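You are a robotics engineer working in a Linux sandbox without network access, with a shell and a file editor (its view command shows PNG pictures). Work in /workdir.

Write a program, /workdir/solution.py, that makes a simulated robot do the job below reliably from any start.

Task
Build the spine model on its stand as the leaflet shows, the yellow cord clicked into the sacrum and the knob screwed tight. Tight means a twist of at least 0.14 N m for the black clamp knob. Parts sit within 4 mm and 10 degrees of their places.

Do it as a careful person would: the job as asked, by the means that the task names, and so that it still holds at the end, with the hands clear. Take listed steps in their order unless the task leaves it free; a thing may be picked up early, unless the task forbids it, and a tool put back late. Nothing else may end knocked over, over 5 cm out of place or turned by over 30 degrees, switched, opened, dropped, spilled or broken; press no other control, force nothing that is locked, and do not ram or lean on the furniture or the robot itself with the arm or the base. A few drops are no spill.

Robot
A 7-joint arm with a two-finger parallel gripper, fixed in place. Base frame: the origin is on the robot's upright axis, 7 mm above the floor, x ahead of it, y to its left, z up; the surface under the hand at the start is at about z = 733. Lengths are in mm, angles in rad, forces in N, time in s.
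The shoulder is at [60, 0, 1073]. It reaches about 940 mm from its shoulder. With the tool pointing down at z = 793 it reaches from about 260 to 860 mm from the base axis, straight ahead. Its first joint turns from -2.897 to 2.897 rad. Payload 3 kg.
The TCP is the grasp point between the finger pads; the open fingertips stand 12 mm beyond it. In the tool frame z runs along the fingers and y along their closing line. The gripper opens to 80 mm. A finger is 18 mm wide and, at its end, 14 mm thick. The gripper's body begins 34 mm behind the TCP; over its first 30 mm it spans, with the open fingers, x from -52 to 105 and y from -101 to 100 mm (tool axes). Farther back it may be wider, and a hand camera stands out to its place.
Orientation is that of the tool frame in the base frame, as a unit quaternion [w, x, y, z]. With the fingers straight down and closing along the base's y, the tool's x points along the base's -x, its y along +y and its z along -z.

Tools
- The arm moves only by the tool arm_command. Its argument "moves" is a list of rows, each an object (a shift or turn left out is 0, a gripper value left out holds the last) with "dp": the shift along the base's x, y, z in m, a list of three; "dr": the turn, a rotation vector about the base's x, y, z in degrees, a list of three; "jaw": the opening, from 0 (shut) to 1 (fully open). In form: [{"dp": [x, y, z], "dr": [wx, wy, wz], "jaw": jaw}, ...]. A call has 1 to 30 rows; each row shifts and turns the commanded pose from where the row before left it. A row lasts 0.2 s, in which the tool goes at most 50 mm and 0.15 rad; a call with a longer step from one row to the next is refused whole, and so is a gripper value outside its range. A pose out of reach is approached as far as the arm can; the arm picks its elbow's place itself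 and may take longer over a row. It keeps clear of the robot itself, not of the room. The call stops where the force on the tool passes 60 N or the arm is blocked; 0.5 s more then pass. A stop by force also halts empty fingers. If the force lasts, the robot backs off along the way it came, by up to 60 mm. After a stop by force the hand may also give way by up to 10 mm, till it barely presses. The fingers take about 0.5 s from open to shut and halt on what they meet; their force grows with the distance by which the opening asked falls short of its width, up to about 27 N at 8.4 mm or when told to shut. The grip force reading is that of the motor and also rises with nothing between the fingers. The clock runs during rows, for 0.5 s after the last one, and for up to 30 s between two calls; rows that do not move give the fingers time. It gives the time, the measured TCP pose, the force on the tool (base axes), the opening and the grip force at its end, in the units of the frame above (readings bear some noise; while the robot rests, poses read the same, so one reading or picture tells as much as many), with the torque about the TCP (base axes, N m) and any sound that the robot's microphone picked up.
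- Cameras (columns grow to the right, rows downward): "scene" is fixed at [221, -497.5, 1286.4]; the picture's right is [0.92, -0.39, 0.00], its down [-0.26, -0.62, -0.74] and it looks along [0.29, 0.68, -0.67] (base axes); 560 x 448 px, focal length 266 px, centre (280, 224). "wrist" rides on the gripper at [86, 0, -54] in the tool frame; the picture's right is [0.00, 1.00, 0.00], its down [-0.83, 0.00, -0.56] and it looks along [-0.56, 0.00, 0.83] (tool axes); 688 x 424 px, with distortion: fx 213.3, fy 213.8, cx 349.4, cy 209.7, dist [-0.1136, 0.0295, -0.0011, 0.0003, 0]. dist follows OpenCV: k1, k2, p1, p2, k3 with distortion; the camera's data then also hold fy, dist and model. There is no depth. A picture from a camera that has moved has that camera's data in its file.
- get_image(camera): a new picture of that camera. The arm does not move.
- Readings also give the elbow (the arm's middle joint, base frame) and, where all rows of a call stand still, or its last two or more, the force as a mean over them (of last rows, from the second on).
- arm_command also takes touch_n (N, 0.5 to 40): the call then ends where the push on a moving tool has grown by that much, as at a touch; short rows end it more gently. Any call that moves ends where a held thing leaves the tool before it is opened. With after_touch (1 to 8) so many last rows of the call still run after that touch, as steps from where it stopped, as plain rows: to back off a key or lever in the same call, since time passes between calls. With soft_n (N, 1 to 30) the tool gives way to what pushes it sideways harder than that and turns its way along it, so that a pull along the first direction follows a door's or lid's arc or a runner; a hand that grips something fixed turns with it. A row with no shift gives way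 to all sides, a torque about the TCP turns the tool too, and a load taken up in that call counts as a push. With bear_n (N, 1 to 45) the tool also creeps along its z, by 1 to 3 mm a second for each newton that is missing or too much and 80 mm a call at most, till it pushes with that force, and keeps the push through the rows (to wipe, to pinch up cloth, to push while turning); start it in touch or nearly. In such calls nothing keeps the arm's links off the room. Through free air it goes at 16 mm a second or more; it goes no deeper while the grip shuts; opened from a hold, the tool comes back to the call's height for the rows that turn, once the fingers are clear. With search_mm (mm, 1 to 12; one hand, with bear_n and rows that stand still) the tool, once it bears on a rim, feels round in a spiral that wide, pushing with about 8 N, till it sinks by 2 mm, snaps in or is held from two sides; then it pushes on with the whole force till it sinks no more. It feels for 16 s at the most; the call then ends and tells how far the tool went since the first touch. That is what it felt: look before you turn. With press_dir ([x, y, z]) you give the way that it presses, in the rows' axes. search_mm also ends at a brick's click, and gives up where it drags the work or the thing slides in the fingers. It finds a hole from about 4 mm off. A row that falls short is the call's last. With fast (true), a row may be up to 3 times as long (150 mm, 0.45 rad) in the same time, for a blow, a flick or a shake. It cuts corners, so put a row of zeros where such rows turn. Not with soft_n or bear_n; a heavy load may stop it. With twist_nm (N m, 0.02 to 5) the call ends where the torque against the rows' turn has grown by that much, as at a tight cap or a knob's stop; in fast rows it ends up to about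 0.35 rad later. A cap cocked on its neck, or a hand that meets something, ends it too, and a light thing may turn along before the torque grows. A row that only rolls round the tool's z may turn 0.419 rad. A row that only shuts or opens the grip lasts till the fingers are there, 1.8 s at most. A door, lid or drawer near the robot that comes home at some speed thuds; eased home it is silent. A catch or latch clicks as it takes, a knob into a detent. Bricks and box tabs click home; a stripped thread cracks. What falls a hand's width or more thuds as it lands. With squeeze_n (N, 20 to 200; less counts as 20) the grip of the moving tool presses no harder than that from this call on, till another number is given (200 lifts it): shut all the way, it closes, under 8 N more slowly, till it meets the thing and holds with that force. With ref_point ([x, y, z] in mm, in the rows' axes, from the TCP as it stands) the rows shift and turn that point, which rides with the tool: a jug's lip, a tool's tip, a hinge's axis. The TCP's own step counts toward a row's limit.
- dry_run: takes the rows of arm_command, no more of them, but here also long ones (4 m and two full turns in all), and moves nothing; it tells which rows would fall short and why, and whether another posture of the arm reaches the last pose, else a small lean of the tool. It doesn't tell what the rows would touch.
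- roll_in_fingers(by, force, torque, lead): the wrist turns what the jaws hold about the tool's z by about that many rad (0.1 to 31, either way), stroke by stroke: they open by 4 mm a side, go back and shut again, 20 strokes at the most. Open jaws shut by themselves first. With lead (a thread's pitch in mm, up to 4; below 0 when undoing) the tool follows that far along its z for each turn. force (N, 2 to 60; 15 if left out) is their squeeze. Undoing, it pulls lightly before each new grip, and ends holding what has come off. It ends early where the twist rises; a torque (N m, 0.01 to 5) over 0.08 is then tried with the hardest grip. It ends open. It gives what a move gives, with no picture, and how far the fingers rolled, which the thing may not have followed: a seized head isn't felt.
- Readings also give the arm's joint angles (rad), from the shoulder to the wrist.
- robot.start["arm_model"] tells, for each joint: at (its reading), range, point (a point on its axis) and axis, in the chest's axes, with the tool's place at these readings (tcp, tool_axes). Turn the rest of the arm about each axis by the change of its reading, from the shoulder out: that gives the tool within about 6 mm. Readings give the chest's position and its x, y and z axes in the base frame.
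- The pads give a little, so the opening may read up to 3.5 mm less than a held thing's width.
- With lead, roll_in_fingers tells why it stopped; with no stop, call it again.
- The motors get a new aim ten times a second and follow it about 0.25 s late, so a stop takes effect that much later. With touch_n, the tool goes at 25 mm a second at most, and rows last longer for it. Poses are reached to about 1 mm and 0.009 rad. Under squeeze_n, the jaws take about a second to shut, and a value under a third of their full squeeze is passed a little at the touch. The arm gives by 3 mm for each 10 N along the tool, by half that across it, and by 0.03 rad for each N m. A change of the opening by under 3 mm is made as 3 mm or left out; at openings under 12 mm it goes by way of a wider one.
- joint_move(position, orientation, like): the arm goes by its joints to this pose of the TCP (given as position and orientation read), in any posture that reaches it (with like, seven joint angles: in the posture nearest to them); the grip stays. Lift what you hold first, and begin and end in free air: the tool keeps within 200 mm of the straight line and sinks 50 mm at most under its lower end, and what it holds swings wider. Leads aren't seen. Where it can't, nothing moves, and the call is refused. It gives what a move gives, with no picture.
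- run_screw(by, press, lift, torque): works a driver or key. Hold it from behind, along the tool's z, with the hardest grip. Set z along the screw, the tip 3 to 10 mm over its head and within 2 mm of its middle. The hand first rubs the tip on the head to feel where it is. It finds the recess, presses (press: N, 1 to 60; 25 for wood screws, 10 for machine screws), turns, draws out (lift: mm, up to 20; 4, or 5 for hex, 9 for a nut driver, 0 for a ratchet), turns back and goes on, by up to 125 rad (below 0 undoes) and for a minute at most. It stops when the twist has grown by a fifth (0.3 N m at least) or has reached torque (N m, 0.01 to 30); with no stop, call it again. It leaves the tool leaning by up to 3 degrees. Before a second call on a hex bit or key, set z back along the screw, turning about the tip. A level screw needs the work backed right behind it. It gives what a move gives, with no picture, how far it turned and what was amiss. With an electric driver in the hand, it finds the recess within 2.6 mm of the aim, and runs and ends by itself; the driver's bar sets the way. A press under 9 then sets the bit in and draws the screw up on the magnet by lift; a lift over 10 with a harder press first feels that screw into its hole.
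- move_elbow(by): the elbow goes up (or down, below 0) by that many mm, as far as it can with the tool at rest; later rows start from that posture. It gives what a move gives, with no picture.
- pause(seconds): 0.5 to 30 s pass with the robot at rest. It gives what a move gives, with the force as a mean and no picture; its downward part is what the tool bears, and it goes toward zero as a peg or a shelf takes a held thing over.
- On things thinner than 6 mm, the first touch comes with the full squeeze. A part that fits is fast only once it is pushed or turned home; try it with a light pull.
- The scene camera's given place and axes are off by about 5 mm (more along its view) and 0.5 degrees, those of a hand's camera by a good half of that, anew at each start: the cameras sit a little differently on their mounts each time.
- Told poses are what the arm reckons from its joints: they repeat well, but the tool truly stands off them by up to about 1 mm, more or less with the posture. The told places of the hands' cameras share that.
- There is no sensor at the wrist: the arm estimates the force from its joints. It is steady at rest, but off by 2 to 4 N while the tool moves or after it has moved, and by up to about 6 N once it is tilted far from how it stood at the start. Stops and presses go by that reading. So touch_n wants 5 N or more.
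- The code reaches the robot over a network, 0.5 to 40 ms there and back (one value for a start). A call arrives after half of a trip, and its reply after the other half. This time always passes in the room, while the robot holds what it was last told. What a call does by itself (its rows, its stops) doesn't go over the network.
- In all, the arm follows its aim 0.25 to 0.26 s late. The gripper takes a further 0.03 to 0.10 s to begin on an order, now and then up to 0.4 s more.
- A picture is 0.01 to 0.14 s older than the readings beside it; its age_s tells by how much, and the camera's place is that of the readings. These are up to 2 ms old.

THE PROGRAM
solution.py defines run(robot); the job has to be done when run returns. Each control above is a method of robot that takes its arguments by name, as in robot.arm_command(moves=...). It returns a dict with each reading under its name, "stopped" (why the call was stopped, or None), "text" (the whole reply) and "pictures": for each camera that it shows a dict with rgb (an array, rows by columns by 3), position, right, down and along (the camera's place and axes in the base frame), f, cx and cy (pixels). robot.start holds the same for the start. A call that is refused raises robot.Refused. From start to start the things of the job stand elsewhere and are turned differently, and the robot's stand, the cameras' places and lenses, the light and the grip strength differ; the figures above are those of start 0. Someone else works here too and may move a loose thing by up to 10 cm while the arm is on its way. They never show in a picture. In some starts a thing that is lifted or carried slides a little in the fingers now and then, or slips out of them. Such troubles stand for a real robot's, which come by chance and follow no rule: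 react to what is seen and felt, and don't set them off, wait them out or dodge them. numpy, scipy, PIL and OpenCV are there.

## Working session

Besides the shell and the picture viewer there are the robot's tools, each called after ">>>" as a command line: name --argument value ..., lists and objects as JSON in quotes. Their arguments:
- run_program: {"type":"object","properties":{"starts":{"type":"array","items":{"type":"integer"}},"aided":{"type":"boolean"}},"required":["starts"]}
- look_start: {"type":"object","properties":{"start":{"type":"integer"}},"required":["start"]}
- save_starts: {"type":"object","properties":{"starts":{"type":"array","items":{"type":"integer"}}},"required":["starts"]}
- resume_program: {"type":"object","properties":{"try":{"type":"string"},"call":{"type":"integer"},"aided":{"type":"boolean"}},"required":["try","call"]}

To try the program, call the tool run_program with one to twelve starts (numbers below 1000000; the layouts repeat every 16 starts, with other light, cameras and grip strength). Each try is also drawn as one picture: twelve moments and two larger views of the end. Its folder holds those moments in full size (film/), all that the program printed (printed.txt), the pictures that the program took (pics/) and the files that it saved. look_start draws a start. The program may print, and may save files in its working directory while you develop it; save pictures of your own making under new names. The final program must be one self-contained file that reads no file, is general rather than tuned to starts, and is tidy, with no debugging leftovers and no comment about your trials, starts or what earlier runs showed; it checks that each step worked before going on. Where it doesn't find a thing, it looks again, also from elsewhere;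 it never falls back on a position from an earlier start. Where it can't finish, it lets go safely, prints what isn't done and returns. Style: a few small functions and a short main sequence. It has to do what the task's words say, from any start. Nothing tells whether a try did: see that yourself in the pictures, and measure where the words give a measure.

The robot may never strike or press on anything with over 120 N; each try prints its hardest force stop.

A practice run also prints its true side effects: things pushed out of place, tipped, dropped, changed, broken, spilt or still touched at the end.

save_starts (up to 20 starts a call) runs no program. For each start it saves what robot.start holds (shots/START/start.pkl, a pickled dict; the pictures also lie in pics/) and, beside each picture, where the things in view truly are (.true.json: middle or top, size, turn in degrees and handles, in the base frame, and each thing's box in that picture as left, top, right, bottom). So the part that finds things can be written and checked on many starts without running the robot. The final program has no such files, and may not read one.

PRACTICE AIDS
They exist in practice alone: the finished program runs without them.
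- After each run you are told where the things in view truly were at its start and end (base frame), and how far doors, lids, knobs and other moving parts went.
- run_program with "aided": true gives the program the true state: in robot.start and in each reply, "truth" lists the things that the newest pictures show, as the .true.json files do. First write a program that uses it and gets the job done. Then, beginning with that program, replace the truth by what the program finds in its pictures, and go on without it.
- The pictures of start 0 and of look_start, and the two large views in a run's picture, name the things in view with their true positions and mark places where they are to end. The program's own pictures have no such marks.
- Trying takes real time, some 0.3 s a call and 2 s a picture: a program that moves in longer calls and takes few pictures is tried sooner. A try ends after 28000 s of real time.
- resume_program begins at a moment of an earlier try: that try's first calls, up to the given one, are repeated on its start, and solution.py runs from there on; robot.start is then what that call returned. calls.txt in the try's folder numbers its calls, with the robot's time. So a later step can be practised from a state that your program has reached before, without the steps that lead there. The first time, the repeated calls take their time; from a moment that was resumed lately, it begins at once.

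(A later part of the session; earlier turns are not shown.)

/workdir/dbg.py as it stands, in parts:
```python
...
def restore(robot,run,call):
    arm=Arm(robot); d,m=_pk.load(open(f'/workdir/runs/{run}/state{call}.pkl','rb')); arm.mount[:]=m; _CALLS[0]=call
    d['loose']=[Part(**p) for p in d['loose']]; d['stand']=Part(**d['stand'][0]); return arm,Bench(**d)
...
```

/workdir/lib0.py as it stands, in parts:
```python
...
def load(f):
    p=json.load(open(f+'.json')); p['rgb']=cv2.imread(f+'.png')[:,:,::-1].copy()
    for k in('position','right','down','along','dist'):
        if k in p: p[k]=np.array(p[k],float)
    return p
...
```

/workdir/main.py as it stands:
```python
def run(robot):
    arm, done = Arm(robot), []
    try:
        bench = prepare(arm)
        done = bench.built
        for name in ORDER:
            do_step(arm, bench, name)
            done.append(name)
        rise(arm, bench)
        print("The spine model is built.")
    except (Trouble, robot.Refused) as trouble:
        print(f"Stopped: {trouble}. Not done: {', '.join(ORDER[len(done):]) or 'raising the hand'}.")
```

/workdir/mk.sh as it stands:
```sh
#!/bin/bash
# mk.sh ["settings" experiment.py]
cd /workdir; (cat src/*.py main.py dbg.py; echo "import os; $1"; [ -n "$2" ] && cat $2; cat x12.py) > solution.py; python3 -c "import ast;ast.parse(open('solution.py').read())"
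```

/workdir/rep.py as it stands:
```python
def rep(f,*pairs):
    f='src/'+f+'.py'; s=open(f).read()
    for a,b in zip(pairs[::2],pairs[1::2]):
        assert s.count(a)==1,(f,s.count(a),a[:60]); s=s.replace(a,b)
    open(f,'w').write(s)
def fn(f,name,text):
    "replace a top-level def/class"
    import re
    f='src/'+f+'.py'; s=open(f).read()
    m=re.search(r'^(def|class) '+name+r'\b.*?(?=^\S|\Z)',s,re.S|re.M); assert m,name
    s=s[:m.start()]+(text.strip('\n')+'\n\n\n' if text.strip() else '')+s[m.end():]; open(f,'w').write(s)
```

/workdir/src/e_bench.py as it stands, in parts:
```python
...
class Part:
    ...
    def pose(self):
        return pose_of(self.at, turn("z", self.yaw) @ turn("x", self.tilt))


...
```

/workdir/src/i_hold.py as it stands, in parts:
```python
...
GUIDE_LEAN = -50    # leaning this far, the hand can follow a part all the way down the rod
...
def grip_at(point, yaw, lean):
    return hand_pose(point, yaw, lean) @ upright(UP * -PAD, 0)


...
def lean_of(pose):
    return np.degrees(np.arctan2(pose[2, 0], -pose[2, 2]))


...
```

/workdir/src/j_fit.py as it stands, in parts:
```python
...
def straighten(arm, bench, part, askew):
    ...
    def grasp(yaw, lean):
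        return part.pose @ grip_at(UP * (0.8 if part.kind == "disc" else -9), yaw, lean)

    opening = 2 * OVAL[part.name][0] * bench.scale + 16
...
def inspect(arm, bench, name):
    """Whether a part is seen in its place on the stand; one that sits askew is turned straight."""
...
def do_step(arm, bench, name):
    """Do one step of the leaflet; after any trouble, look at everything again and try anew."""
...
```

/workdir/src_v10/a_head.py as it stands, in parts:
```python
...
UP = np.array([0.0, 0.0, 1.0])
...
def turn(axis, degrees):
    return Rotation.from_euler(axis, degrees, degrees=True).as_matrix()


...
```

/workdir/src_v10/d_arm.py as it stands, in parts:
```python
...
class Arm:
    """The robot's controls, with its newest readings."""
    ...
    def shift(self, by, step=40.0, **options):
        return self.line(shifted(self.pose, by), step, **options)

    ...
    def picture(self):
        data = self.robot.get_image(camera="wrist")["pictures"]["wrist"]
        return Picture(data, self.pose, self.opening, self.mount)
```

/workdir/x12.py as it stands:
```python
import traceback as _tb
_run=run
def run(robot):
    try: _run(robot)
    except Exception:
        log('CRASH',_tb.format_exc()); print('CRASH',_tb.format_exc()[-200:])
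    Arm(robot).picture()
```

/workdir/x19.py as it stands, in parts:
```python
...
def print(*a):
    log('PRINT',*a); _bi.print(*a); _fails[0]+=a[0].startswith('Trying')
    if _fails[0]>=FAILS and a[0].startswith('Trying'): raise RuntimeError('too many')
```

>>> run_program --starts '[5005,5007,5008]' --aided true

```text
start 5005: the program ran to its end; ended at 419 s after 272 calls; force stops 0; side effects: none; picture: runs/059_start5005/film.png
truly, at the start (base frame, mm): model stand middle [649.0, 158.0, 882.0], turned -69.0 degrees; model sacrum middle [418.0, -28.0, 764.0], turned 71.0 degrees; grey spinal disc middle [518.0, 142.0, 745.0], turned 8.0 degrees; red tipped vertebra middle [601.0, 551.0, 755.0], turned -130.0 degrees; red spinal disc middle [625.0, -17.0, 745.0], turned 112.0 degrees; orange tipped vertebra middle [428.0, 114.0, 755.0], turned 85.0 degrees; grey spinal disc middle [838.0, -134.0, 745.0], turned 20.0 degrees; green tipped vertebra middle [706.0, 382.0, 755.0], turned 81.0 degrees; grey spinal disc middle [647.0, -240.0, 745.0], turned 26.0 degrees; blue tipped vertebra middle [815.0, -6.0, 755.0], turned -46.0 degrees; grey spinal disc middle [647.0, -356.0, 745.0], turned 78.0 degrees; purple tipped vertebra middle [312.0, 250.0, 755.0], turned -2.0 degrees; grey spinal disc middle [748.0, -234.0, 745.0], turned 123.0 degrees; black tipped vertebra middle [445.0, 537.0, 755.0], turned 149.0 degrees; yellow spinal cord rod middle [742.0, -123.0, 863.0], turned 12.0 degrees; black clamp knob middle [615.0, -139.0, 749.0], turned -77.0 degrees
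truly, at the end (base frame, mm): model stand middle [650.0, 156.0, 882.0], turned -72.0 degrees; model sacrum middle [652.0, 156.0, 780.0], turned -72.0 degrees; grey spinal disc middle [518.0, 142.0, 745.0], turned 8.0 degrees; red tipped vertebra middle [661.0, 160.0, 828.0], turned -71.0 degrees; red spinal disc middle [642.0, 153.0, 843.0], turned -73.0 degrees; orange tipped vertebra middle [428.0, 114.0, 755.0], turned 85.0 degrees; green tipped vertebra middle [706.0, 382.0, 755.0], turned 81.0 degrees; grey spinal disc middle [647.0, -240.0, 745.0], turned 26.0 degrees; blue tipped vertebra middle [815.0, -6.0, 755.0], turned -46.0 degrees; grey spinal disc middle [647.0, -356.0, 745.0], turned 78.0 degrees; purple tipped vertebra middle [312.0, 250.0, 755.0], turned -2.0 degrees; grey spinal disc middle [748.0, -234.0, 745.0], turned 123.0 degrees; black tipped vertebra middle [445.0, 537.0, 755.0], turned 149.0 degrees; yellow spinal cord rod middle [666.0, 161.0, 888.0], turned -57.0 degrees; black clamp knob middle [615.0, -139.0, 749.0], turned -77.0 degrees; spine model leaflet middle [894.0, 366.0, 872.0], turned -78.0 degrees

start 5007: the program ran to its end; ended at 738 s after 478 calls; force stops 0; side effects: none; picture: runs/059_start5007/film.png
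truly, at the start (base frame, mm): model stand middle [640.0, 90.0, 885.0], turned 79.0 degrees; model sacrum middle [304.0, 162.0, 763.0], turned 77.0 degrees; grey spinal disc middle [719.0, -351.0, 744.0], turned 116.0 degrees; red tipped vertebra middle [638.0, 374.0, 754.0], turned 11.0 degrees; red spinal disc middle [702.0, -62.0, 744.0], turned -66.0 degrees; orange tipped vertebra middle [446.0, 299.0, 754.0], turned -27.0 degrees; grey spinal disc middle [568.0, -267.0, 744.0], turned -43.0 degrees; green tipped vertebra middle [381.0, 31.0, 754.0], turned -16.0 degrees; grey spinal disc middle [616.0, -132.0, 744.0], turned -173.0 degrees; blue tipped vertebra middle [830.0, -97.0, 754.0], turned -115.0 degrees; grey spinal disc middle [693.0, -141.0, 744.0], turned -4.0 degrees; purple tipped vertebra middle [429.0, 478.0, 754.0], turned 38.0 degrees; grey spinal disc middle [836.0, -223.0, 744.0], turned 112.0 degrees; black tipped vertebra middle [714.0, 275.0, 754.0], turned -179.0 degrees; yellow spinal cord rod middle [776.0, -198.0, 865.0], turned 15.0 degrees; black clamp knob middle [385.0, -126.0, 748.0], turned -173.0 degrees
truly, at the end (base frame, mm): model stand middle [620.0, 88.0, 885.0], turned 81.0 degrees; model sacrum middle [618.0, 88.0, 779.0], turned 83.0 degrees; red tipped vertebra middle [608.0, 88.0, 829.0], turned 85.0 degrees; red spinal disc middle [629.0, 87.0, 845.0], turned -97.0 degrees; orange tipped vertebra middle [446.0, 299.0, 754.0], turned -27.0 degrees; grey spinal disc middle [568.0, -267.0, 744.0], turned -43.0 degrees; green tipped vertebra middle [381.0, 31.0, 754.0], turned -16.0 degrees; grey spinal disc middle [616.0, -132.0, 744.0], turned -173.0 degrees; blue tipped vertebra middle [830.0, -97.0, 754.0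], turned -115.0 degrees; grey spinal disc middle [693.0, -141.0, 744.0], turned -4.0 degrees; purple tipped vertebra middle [429.0, 478.0, 754.0], turned 38.0 degrees; grey spinal disc middle [613.0, -386.0, 744.0], turned -66.0 degrees; black tipped vertebra middle [714.0, 275.0, 754.0], turned -179.0 degrees; yellow spinal cord rod middle [603.0, 90.0, 890.0], turned 97.0 degrees; black clamp knob middle [385.0, -126.0, 748.0], turned -173.0 degrees
Trying again: the sacrum slipped out of the fingers.
Trying again: the red disc has shifted in the fingers.

start 5008: the program ran to its end; ended at 592 s after 370 calls; force stops 0; side effects: none; picture: runs/059_start5008/film.png
truly, at the start (base frame, mm): model stand middle [476.0, -76.0, 881.0], turned 113.0 degrees; model sacrum middle [695.0, 102.0, 758.0], turned 25.0 degrees; grey spinal disc middle [583.0, -302.0, 738.0], turned 54.0 degrees; red tipped vertebra middle [691.0, 583.0, 748.0], turned -140.0 degrees; red spinal disc middle [522.0, 139.0, 738.0], turned 126.0 degrees; orange tipped vertebra middle [374.0, 278.0, 748.0], turned -131.0 degrees; grey spinal disc middle [747.0, -256.0, 738.0], turned 84.0 degrees; green tipped vertebra middle [735.0, 262.0, 748.0], turned -48.0 degrees; grey spinal disc middle [443.0, -224.0, 738.0], turned -115.0 degrees; blue tipped vertebra middle [875.0, -210.0, 748.0], turned -152.0 degrees; grey spinal disc middle [721.0, -66.0, 738.0], turned 148.0 degrees; purple tipped vertebra middle [355.0, 485.0, 748.0], turned -48.0 degrees; grey spinal disc middle [794.0, 8.0, 738.0], turned -26.0 degrees; black tipped vertebra middle [619.0, 386.0, 748.0], turned 32.0 degrees; yellow spinal cord rod middle [798.0, -147.0, 861.0], turned 13.0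 degrees; black clamp knob middle [811.0, -81.0, 742.0], turned -99.0 degrees
truly, at the end (base frame, mm): model stand middle [476.0, -76.0, 881.0], turned 113.0 degrees; model sacrum middle [474.0, -78.0, 774.0], turned 113.0 degrees; grey spinal disc middle [583.0, -302.0, 738.0], turned 54.0 degrees; red tipped vertebra middle [464.0, -81.0, 825.0], turned 112.0 degrees; red spinal disc middle [485.0, -72.0, 841.0], turned 113.0 degrees; orange tipped vertebra middle [374.0, 278.0, 748.0], turned -131.0 degrees; grey spinal disc middle [747.0, -256.0, 738.0], turned 84.0 degrees; green tipped vertebra middle [735.0, 262.0, 748.0], turned -48.0 degrees; grey spinal disc middle [443.0, -224.0, 738.0], turned -115.0 degrees; blue tipped vertebra middle [875.0, -210.0, 748.0], turned -152.0 degrees; grey spinal disc middle [721.0, -66.0, 738.0], turned 148.0 degrees; purple tipped vertebra middle [355.0, 485.0, 748.0], turned -48.0 degrees; black tipped vertebra middle [619.0, 386.0, 748.0], turned 32.0 degrees; yellow spinal cord rod middle [460.0, -84.0, 887.0], turned 125.0 degrees; black clamp knob middle [811.0, -81.0, 742.0], turned -99.0 degrees
```

```bash
cd /workdir; grep "^parts" runs/059_start5007/log.txt | head -3 | cut -c1-200; awk '$1>235 && $1<400 {printf "%s:%s%.0f ", $1,substr($4,1,1),$2-p} {p=$2}' runs/056_start5005/calls.txt; echo; python3 - <<'E'
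import glob,json
calls=[l.split()[0] for l in open('/workdir/runs/056_start5005/calls.txt') if 'get_image' in l]
fs=sorted(glob.glob('/workdir/runs/056_start5005/pics/*wrist.json'),key=lambda f:int(f.split('/')[-1].split('_')[0]))[1:]
print(len(calls),len(fs))
for c,f in zip(calls,fs):
    if 235<int(c)<400: d=json.load(open(f)); print(c,f.split('/')[-1][:4],[int(v) for v in d['position']],end='; ')
E
```

```text
parts ['cord', 'L2', 'L3', 'L4', 'L4', 'T12', 'L5', 'L1', 'grey', 'grey', 'grey', 'grey', 'grey', 'red ', 'knob'] [Part(name='sacrum', at=array([312.15, 168.92, 787.98]), yaw=0.0, tilt=0.0), Part(name
parts ['cord', 'sacr', 'L2', 'L3', 'L4', 'T12', 'L5', 'L1', 'grey', 'grey', 'grey', 'grey', 'grey', 'red ', 'knob'] [Part(name='sacrum', at=array([638.8 , 346.56, 787.98]), yaw=0.0, tilt=0.0)]
parts ['cord', 'sacr', 'L2', 'L3', 'L4', 'T12', 'L5', 'L1', 'grey', 'grey', 'grey', 'grey', 'grey', 'red ', 'knob'] [Part(name='sacrum', at=array([639.83, 347.17, 788.53]), yaw=0.0, tilt=0.0)]
236:a5 237:a1 238:a7 239:a1 240:a1 241:a1 242:a2 243:a4 244:a1 245:a3 246:g0 247:a3 248:g0 249:a3 250:g0 251:a3 252:g0 253:a2 254:a5 255:a1 256:a3 257:a3 258:a1 259:a1 260:a2 261:a3 262:g0 263:a3 264:g0 265:a3 266:g0 267:a3 268:g0 269:a1 270:a1 271:j5 272:a1 273:a1 274:a3 275:a3 276:a1 277:a1 278:a2 279:a3 280:g0 281:a3 282:g0 283:a1 284:j3 285:a1 286:g0 287:a3 288:g0 289:a1 290:a5 291:a1 292:a3 293:a3 294:a1 295:a1 296:a2 297:a3 298:g0 299:a3 300:g0 301:a3 302:g0 303:a3 304:g0 305:a1 306:a1 307:j5 308:a1 309:a1 310:a3 311:a3 312:a1 313:a1 314:a2 315:a3 316:g0 317:a3 318:g0 319:a3 320:g0 321:a3 322:g0 323:a1 324:a5 325:a1 326:a3 327:a6 328:a2 329:a1 330:a1 331:a1 332:a1 333:a1 334:a2 335:a1 336:a2 337:a1 338:a2 339:a1 340:a3 341:g0 342:a3 343:g0 344:a3 345:g0 346:a3 347:g0 348:a2 349:g0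 350:a1 351:a1 352:g0 353:a1 354:a2 355:a1 356:a2 357:a1 358:a1 359:a2 360:j5 361:a1 362:g0 363:a1 364:a1 365:a1 366:a1 367:a1 368:a1 369:a5 370:a4 371:a1 372:a6 373:a1 374:a1 375:a2 376:a4 377:a1 378:a3 379:g0 380:a3 381:g0 382:a3 383:g0 384:a3 385:g0 386:a1 387:a5 388:a1 389:a1 390:a3 391:a3 392:a1 393:a1 394:a1 395:a3 396:g0 397:a3 398:g0 399:a3 
271 271
246 283_ [628, 197, 1101]; 248 285_ [595, 140, 1100]; 250 287_ [651, 109, 1101]; 252 290_ [683, 165, 1100]; 262 300_ [627, 196, 1099]; 264 303_ [594, 140, 1101]; 266 305_ [650, 109, 1101]; 268 307_ [683, 165, 1099]; 280 320_ [627, 197, 1101]; 282 322_ [595, 140, 1101]; 286 326_ [650, 108, 1100]; 288 328_ [683, 164, 1101]; 298 339_ [627, 197, 1101]; 300 341_ [595, 140, 1101]; 302 343_ [650, 109, 1100]; 304 345_ [683, 164, 1100]; 316 358_ [628, 197, 1100]; 318 360_ [595, 140, 1100]; 320 362_ [650, 108, 1101]; 322 364_ [682, 164, 1100]; 341 384_ [627, 196, 1101]; 343 386_ [594, 140, 1099]; 345 389_ [650, 109, 1102]; 347 391_ [682, 163, 1100]; 349 393_ [626, -16, 879]; 352 396_ [704, 13, 869]; 362 406_ [564, 111, 1116]; 379 424_ [628, 197, 1100]; 381 426_ [596, 140, 1101]; 383 428_ [650, 108, 1101]; 385 430_ [684, 164, 1100]; 396 442_ [628, 197, 1101]; 398 444_ [596, 140, 1101]; 
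```

```bash
cd /workdir; cat > x20.py <<'E'
def run(robot):
    arm=Arm(robot); print(arm.pose[:3,3],round(lean_of(arm.pose)),arm.pose[:3,:3].round(2).tolist(),arm.joints,arm.opening,arm.reply['force'])
    arm.picture(); robot.get_image(camera='scene')
    ok=arm.shift(UP*-140,5,touch_n=12); print(ok,arm.pose[:3,3],arm.reply['force'],arm.reply['moment'],arm.joints,arm.reply['stopped'])
    arm.picture(); robot.get_image(camera='scene')
    for k in range(4):
        ok=arm.shift(UP*-4,2,touch_n=12); print(ok,arm.pose[:3,3],arm.reply['force'],arm.reply['moment'],arm.reply['stopped'])
        if not ok: break
    arm.picture()
E
./mk.sh "" x20.py; cat src/b_kin.py
```

```text
# ---------------------------------------------------------------- the arm's shape

# Per joint: link length, offset and twist, then the sign and zero of its reading.
CHAIN = [(0, 0, 0, 1, 0), (0, 0, -90, 1, 0), (0, 316, 90, 1, 0), (82.5, 0, 90, -1, 0),
         (-82.5, 384, -90, 1, 0), (0, 0, 90, -1, np.pi), (88, 207, 90, 1, np.pi)]
LINKS = [pose_of(turn("x", twist) @ [length, 0, offset], turn("x", twist))
         for length, offset, twist, _, _ in CHAIN]
# Balls (x, y, z, radius) that cover the elbow, the forearm, the wrist and the hand.
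BALLS = {
    3: [(0, 0, -55, 75), (0, 0, 55, 75), (-82, 70, 0, 72)],
    4: [(0, 0, -280, 70), (0, 0, -220, 68), (0, 50, -180, 58), (0, 80, -130, 48),
        (0, 88, -90, 48), (0, 92, -50, 48), (0, 80, 0, 62), (0, 30, 0, 62)],
    5: [(0, 0, 8, 60), (45, 0, 0, 56), (88, 35, 0, 54), (88, -15, 0, 54)],
    6: [(0, 0, -175, 50), (0, 0, -135, 50), (0, -62, -122, 30),
        (40, 0, -100, 14), (62, 0, -100, 14), (84, 0, -95, 16)]
       + [(x, y, z, radius) for y in (-8, 8) for x, z, radius in ((88, -78, 24), (84, -62, 16))]
       + [(-38, y, z, 14) for y in (-8, 8) for z in (-59, -80, -100)]
       + [(x, y, -44, 10) for x in (-9, 9) for y in range(-91, 92, 14)]
       + [(0, y, z, 19) for y in range(-84, 85, 21) for z in (-62, -82)],
}


def finger_balls(opening):
    return [(0, side * (opening / 2 + out), z, radius) for side in (-1, 1)
            for out, z, radius in ((7, 3, 9), (12, -10, 11), (18, -24, 12))]


class Chain:
    """Kinematics of the arm, for many sets of joint angles at once."""

    def __init__(self, start):
        model = start["arm_model"]
        chest = pose_of(start["chest position"], np.array(start["chest axes"]).T)
        self.shoulder = place(chest, model["point"][0])
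        self.low, self.high = (np.array(model["range"]) + [0.06, -0.06]).T
        self.floor = self.shoulder[2] - 333  # the table's top, give or take a centimetre
        self.low[3] = 0.56   # the elbow stays a little short of stretched
        self.high[5] = 2.45  # and the hand clear of the forearm

    def frames(self, joints):
        frame, frames = upright(self.shoulder, 0), []
        for link, (*_, sign, zero), reading in zip(LINKS, CHAIN, joints.T):
            angle = sign * reading + zero
            spin = np.tile(np.eye(4), (len(joints), 1, 1))
            spin[:, 0, 0] = spin[:, 1, 1] = np.cos(angle)
            spin[:, 1, 0], spin[:, 0, 1] = np.sin(angle), -np.sin(angle)
            frame = frame @ link @ spin
            frames.append(frame)
        return np.stack(frames, 1)

    def solve(self, joints, goals, rounds=8, swivel=1.0):
        """The joint angles nearest to the given ones at the goals, and which got there."""
        freedom, signs = np.array([1, 1, swivel, 1, 1, 1, 1])[:, None], np.array(CHAIN)[:, 3:4]
        for _ in range(rounds):
            frames = self.frames(joints)
            shift, twist = difference(frames[:, 6], goals)
            error = np.hstack([shift / 1000, twist])
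            reached = np.abs(error).max(1) < 5e-4
            if reached.all():
                break
            axes, levers = frames[:, :, :3, 2] * signs, frames[:, 6:, :3, 3] - frames[:, :, :3, 3]
            effect = np.concatenate([np.cross(axes, levers / 1000), axes], -1)
            normal = np.swapaxes(effect, 1, 2) @ (freedom * effect) + 1e-6 * np.eye(6)
            step = ((freedom * effect) @ np.linalg.solve(normal, error[..., None]))[..., 0]
            step /= np.maximum(1, np.abs(step).max(1, keepdims=True) / 0.35)
            joints = np.clip(joints + step, self.low, self.high)
        return joints, reached

    def postures(self, goal, swivels):
        """Joint angles that reach a pose, with the elbow swung aside by these amounts."""
        azimuth = np.radians(bearing(goal[:3, 3] - self.shoulder))
        roll = azimuth - np.radians(bearing(goal[:3, 1]) - 90)
        middle = (self.low[6] + self.high[6]) / 2
        roll = middle + wrap(roll - middle, 2 * np.pi)
        seeds = np.array([[azimuth - 0.7 * s, 0.5, s, 1.7, 0, 0.9, roll] for s in swivels])
        joints, reached = self.solve(seeds, goal, rounds=25, swivel=0.0)
        return joints[reached]

    def follow(self, joints, paths):
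        """Joint angles along paths of poses, and which paths can be followed."""
        steps, possible = [], True
        for goals in np.swapaxes(paths, 0, 1):
            joints, reached = self.solve(joints, goals)
            possible = possible & reached
            steps.append(joints)
        return np.stack(steps, 1), possible

    def clearance(self, joints, posts, carried):
        """Per set of joint angles, the least gap to upright posts (x, y, radius, top) or from arm to table."""
        frames = self.frames(joints)
        centres, radii = [], []
        for link, balls in BALLS.items():
            balls = np.array(balls + carried if link == 6 else balls, float)
            centres.append(np.einsum("nij,kj->nki", frames[:, link, :3, :3], balls[:, :3])
                           + frames[:, link, None, :3, 3])
            radii.append(balls[:, 3] + (8 if link < 6 else 0))
        x, y, z = np.concatenate(centres, 1).astype(np.float32).transpose(2, 0, 1)[..., None]
        posts = np.asarray(posts, np.float32)
        aside = np.maximum(np.sqrt((x - posts[:, 0]) ** 2 + (y - posts[:, 1]) ** 2) - posts[:, 2], 0)
        gaps = np.sqrt((aside ** 2 + np.maximum(z - posts[:, 3], 0) ** 2).min(-1))
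        radii = np.concatenate(radii)
        return (np.where(radii > 45, np.minimum(gaps, z[..., 0] - self.floor), gaps) - radii).min(1)
```

>>> resume_program --try "056_start5005" --call 256

```text
start 5005: the program ran to its end; ended at 442 s after 11 calls; force stops 0; side effects: lum stand is still touched; picture: runs/060_start5005/film.png
truly, at the start (base frame, mm): model stand middle [649.0, 158.0, 882.0], turned -69.0 degrees; model sacrum middle [418.0, -28.0, 764.0], turned 71.0 degrees; grey spinal disc middle [518.0, 142.0, 745.0], turned 8.0 degrees; red tipped vertebra middle [601.0, 551.0, 755.0], turned -130.0 degrees; red spinal disc middle [625.0, -17.0, 745.0], turned 112.0 degrees; orange tipped vertebra middle [428.0, 114.0, 755.0], turned 85.0 degrees; grey spinal disc middle [838.0, -134.0, 745.0], turned 20.0 degrees; green tipped vertebra middle [706.0, 382.0, 755.0], turned 81.0 degrees; grey spinal disc middle [647.0, -240.0, 745.0], turned 26.0 degrees; blue tipped vertebra middle [815.0, -6.0, 755.0], turned -46.0 degrees; grey spinal disc middle [647.0, -356.0, 745.0], turned 78.0 degrees; purple tipped vertebra middle [312.0, 250.0, 755.0], turned -2.0 degrees; grey spinal disc middle [748.0, -234.0, 745.0], turned 123.0 degrees; black tipped vertebra middle [445.0, 537.0, 755.0], turned 149.0 degrees; yellow spinal cord rod middle [742.0, -123.0, 863.0], turned 12.0 degrees; black clamp knob middle [615.0, -139.0, 749.0], turned -77.0 degrees
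truly, at the end (base frame, mm): model stand middle [647.0, 157.0, 882.0], turned -62.0 degrees; model sacrum middle [649.0, 157.0, 779.0], turned -62.0 degrees; grey spinal disc middle [518.0, 142.0, 745.0], turned 8.0 degrees; red tipped vertebra middle [660.0, 159.0, 828.0], turned -72.0 degrees; red spinal disc middle [625.0, -17.0, 745.0], turned 112.0 degrees; orange tipped vertebra middle [428.0, 114.0, 755.0], turned 85.0 degrees; grey spinal disc middle [639.0, 153.0, 808.0], turned -66.0 degrees; green tipped vertebra middle [706.0, 382.0, 755.0], turned 81.0 degrees; grey spinal disc middle [647.0, -240.0, 745.0], turned 26.0 degrees; blue tipped vertebra middle [815.0, -6.0, 755.0], turned -46.0 degrees; grey spinal disc middle [633.0, -416.0, 745.0], turned 78.0 degrees; purple tipped vertebra middle [312.0, 250.0, 755.0], turned -2.0 degrees; grey spinal disc middle [748.0, -234.0, 745.0], turned 123.0 degrees; black tipped vertebra middle [445.0, 537.0, 755.0], turned 149.0 degrees; yellow spinal cord rod middle [663.0, 164.0, 888.0], turned -48.0 degrees; black clamp knob middle [615.0, -139.0, 749.0], turned -77.0 degrees
[ 634.9  151.9 1010.3] -46 [[-0.64, -0.39, 0.66], [-0.27, 0.92, 0.28], [-0.72, 0.0, -0.69]] [ 0.2   0.13  0.21  2.21  1.83 -0.02 -1.84] 68.8 [-0.4, 0.9, 0.5]
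False [635.4 150.4 957.7] [-3.1, -0.8, 3.4] [0.15, 0.01, -0.05] [ 0.34  0.23  0.01  2.13  2.32  0.05 -2.35] stopped in row 14: the force on the tool changed by as much as was asked; the commanded pose now lies on the row's line, as far along as the tool got
True [634.  151.3 956.4] [-2.2, -1.4, 6.2] [0.23, 0.15, 0.04] None
True [634.  150.8 955.3] [-5.7, -1.4, 11.5] [0.18, -0.16, -0.12] None
True [633.9 150.8 945.9] [-2.9, -0.3, 0.5] [0.06, 0.15, -0.09] None
True [633.8 150.7 944.7] [-3.4, 0.1, 4.9] [0.09, 0.06, -0.11] None
```

```bash
cd /workdir; ls runs/060_start5005/pics | grep png | tail -7; python3 - <<'E'
import cv2,numpy as np,glob
fs=sorted(glob.glob('runs/060_start5005/pics/*wrist.png'),key=lambda f:int(f.split('/')[-1].split('_')[0]))[-4:-2]
film=cv2.imread('runs/060_start5005/film.png')[600:]
top=cv2.resize(np.hstack([cv2.imread(f) for f in fs]),(1280,394))
cv2.imwrite('v/m.png',np.vstack([top,film]))
E
```

```text
295_wrist.png
296_scene.png
298_wrist.png
299_scene.png
304_wrist.png
305_wrist.png
```

View /workdir/v/m.png

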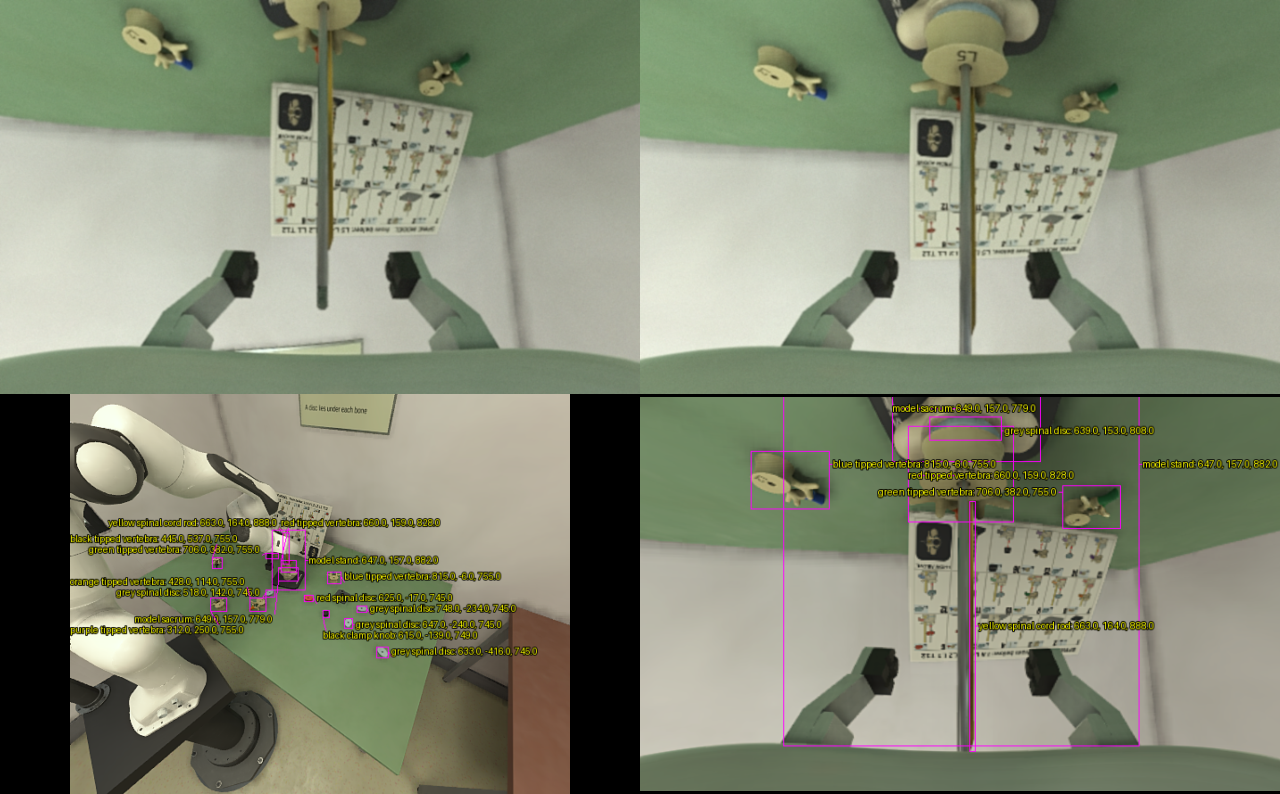

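```bash
cd /workdir; python3 - <<'E'
from rep import *
rep('j_fit','''        return part.pose @ grip_at(UP * (0.8 if part.kind == "disc" else -9), yaw, lean)
''','''        back = 5 * (GUIDE_LEAN < lean < 0)  # so that the cable's plug passes the rod's tip
        return part.pose @ grip_at(turn("z", yaw) @ [-back, 0, 0.8 if part.kind == "disc" else -9], yaw, lean)
''')
E
grep STEP runs/059_start5005/log.txt; C=$(grep "STEP 3" runs/059_start5005/log.txt | awk '{print $4}' | tail -1)
cat > x20.py <<E
def run(robot):
    arm,bench=restore(robot,'059_start5005',$C)
    bench.loose=[p for p in bench.loose if p.name!='L5']
    arm.shift(UP*60,20)
    print(inspect(arm,bench,'L5')); bench.built.append('L5')
    do_step(arm,bench,'red disc')
E
./mk.sh "" x20.py
```

```text
STEP 0 call 48
STEP 1 call 88
STEP 2 call 133
STEP 3 call 177
STEP 4 call 226
```

>>> resume_program --try "056_start5005" --call 256

```text
start 5005: the program ran to its end; ended at 558 s after 81 calls; force stops 0; side effects: none; picture: runs/061_start5005/film.png
truly, at the start (base frame, mm): model stand middle [649.0, 158.0, 882.0], turned -69.0 degrees; model sacrum middle [418.0, -28.0, 764.0], turned 71.0 degrees; grey spinal disc middle [518.0, 142.0, 745.0], turned 8.0 degrees; red tipped vertebra middle [601.0, 551.0, 755.0], turned -130.0 degrees; red spinal disc middle [625.0, -17.0, 745.0], turned 112.0 degrees; orange tipped vertebra middle [428.0, 114.0, 755.0], turned 85.0 degrees; grey spinal disc middle [838.0, -134.0, 745.0], turned 20.0 degrees; green tipped vertebra middle [706.0, 382.0, 755.0], turned 81.0 degrees; grey spinal disc middle [647.0, -240.0, 745.0], turned 26.0 degrees; blue tipped vertebra middle [815.0, -6.0, 755.0], turned -46.0 degrees; grey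 spinal disc middle [647.0, -356.0, 745.0], turned 78.0 degrees; purple tipped vertebra middle [312.0, 250.0, 755.0], turned -2.0 degrees; grey spinal disc middle [748.0, -234.0, 745.0], turned 123.0 degrees; black tipped vertebra middle [445.0, 537.0, 755.0], turned 149.0 degrees; yellow spinal cord rod middle [742.0, -123.0, 863.0], turned 12.0 degrees; black clamp knob middle [615.0, -139.0, 749.0], turned -77.0 degrees
truly, at the end (base frame, mm): model stand middle [649.0, 157.0, 882.0], turned -62.0 degrees; model sacrum middle [652.0, 158.0, 780.0], turned -62.0 degrees; grey spinal disc middle [518.0, 142.0, 745.0], turned 8.0 degrees; red tipped vertebra middle [660.0, 163.0, 828.0], turned -61.0 degrees; red spinal disc middle [641.0, 153.0, 843.0], turned -63.0 degrees; orange tipped vertebra middle [428.0, 114.0, 755.0], turned 85.0 degrees; green tipped vertebra middle [706.0, 382.0, 755.0], turned 81.0 degrees; grey spinal disc middle [647.0, -240.0, 745.0], turned 26.0 degrees; blue tipped vertebra middle [815.0, -6.0, 755.0], turned -46.0 degrees; grey spinal disc middle [633.0, -416.0, 745.0], turned 78.0 degrees; purple tipped vertebra middle [312.0, 250.0, 755.0], turned -2.0 degrees; grey spinal disc middle [748.0, -234.0, 745.0], turned 123.0 degrees; black tipped vertebra middle [445.0, 537.0, 755.0], turned 149.0 degrees; yellow spinal cord rod middle [665.0, 165.0, 888.0], turned -48.0 degrees; black clamp knob middle [615.0, -139.0, 749.0], turned -77.0 degrees; spine model leaflet middle [894.0, 366.0, 872.0], turned -78.0 degrees
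True
```

```bash
cd /workdir; grep -E "^(askew|inspect|real|grip|PRINT|TROUBLE)" runs/061_start5005/log.txt | cut -c1-150; awk '/^askew L5/{c++} c==1' runs/061_start5005/log.txt | grep ">" | head -16 | cut -c1-130; python3 strip.py; cp solution.py final_v2.py; wc -l solution.py
```

```text
inspect L5
askew L5 -11.3 0.86 [0.16 0.14]
inspect L5
askew L5 0.0 0.75 [-0.31 -0.35]
grip red disc 44.6 45.98669643848128 [0.   0.3  5.63] 0
real  [ True] [ 0.3   0.42 -0.04  2.15  2.59  0.35 -2.74] gap 2.8
inspect red disc
askew red disc -0.9 0.99 [ 0.47 -0.19]
   > 187 450.8 (16) [652.4, 115.8, 1047.5] F [-0.5, 0.9, 0.6] Mz -0.28 w 68.8 q [ 0.48  0.2  -0.31  1.88  0.07  1.07  1.46] 
   > 188 453.9 (18) [630.4, 149.2, 1071.7] F [-2.8, 0.2, -0.5] Mz -0.06 w 68.8 q [ 0.5  -0.05 -0.24  2.3   0.13  0.42 -0.25] 
   > 189 454.6 (19) [629.5, 149.8, 1071.6] F [-0.5, 0.2, -1.3] Mz 0.08 w 68.8 q [ 0.5  -0.06 -0.24  2.31  0.14  0.41 -0.26] 
   > 190 457.8 (21) [628.8, 149.0, 1011.1] F [-2.0, 0.1, 0.0] Mz -0.03 w 68.8 q [ 0.52  0.11 -0.11  2.24  1.79 -0.   -1.77] 
   > 191 464.3 (25) [628.5, 148.5, 863.9] F [-1.4, 0.2, -0.2] Mz 0.03 w 68.8 q [ 0.68  0.43 -0.37  2.15  2.55  0.27 -2.49] 
   > 192 466.0 (26) [628.8, 149.2, 834.7] F [-2.4, 0.2, -0.2] Mz 0.01 w 68.8 q [ 0.69  0.5  -0.39  2.14  2.6   0.33 -2.52] 
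   > 193 466.7 (26) [627.9, 148.3, 834.7] F [-1.2, 0.1, 0.3] Mz -0.08 w 68.8 q [ 0.7   0.5  -0.39  2.14  2.61  0.32 -2.53] 
   > 194 467.4 (27) [628.6, 149.2, 834.5] F [-0.8, 0.8, 0.3] Mz -0.01 w 68.8 q [ 0.7   0.5  -0.39  2.13  2.61  0.32 -2.53] 
   > 195 468.2 (28) [628.5, 149.3, 835.5] F [-1.2, 1.1, 0.0] Mz -0.06 w 68.8 q [ 0.7   0.5  -0.39  2.13  2.61  0.32 -2.53] 
   > 196 468.9 (28) [628.8, 148.0, 835.5] F [-0.9, 0.9, 0.0] Mz -0.09 w 68.8 q [ 0.7   0.5  -0.39  2.13  2.6   0.32 -2.53] 
   > 197 469.6 (29) [628.4, 148.5, 835.5] F [-1.0, 0.9, 0.0] Mz -0.14 w 68.8 q [ 0.7   0.5  -0.39  2.13  2.61  0.32 -2.53] 
   > 198 470.4 (29) [628.7, 149.8, 835.4] F [-1.0, 0.0, -0.1] Mz -0.07 w 68.8 q [ 0.7   0.5  -0.39  2.13  2.61  0.32 -2.53] 
   > 199 471.8 (32) [628.7, 149.8, 835.4] F [-1.1, -0.3, -0.1] Mz -0.04 w 49.3 q [ 0.7   0.5  -0.39  2.13  2.61  0.32 -2.53] 
   > 200 472.5 (33) [628.3, 149.9, 838.5] F [-1.5, 0.5, -0.3] Mz -0.17 w 49.3 q [ 0.7   0.5  -0.39  2.13  2.6   0.31 -2.53] 
   > 201 474.4 (35) [629.3, 147.6, 839.0] F [-0.9, 1.9, -2.4] Mz 0.03 w 49.3 q [ 0.61  0.47 -0.34  2.17  2.3   0.42 -2.44] 
   > 202 475.6 (37) [629.3, 147.6, 838.5] F [-0.6, 1.8, -1.6] Mz -0.01 w 68.4 q [ 0.61  0.47 -0.34  2.17  2.3   0.42 -2.44] 
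unused ['_', '__init__', 'run']
undefined set()
2109 lines
2108 solution.py
```

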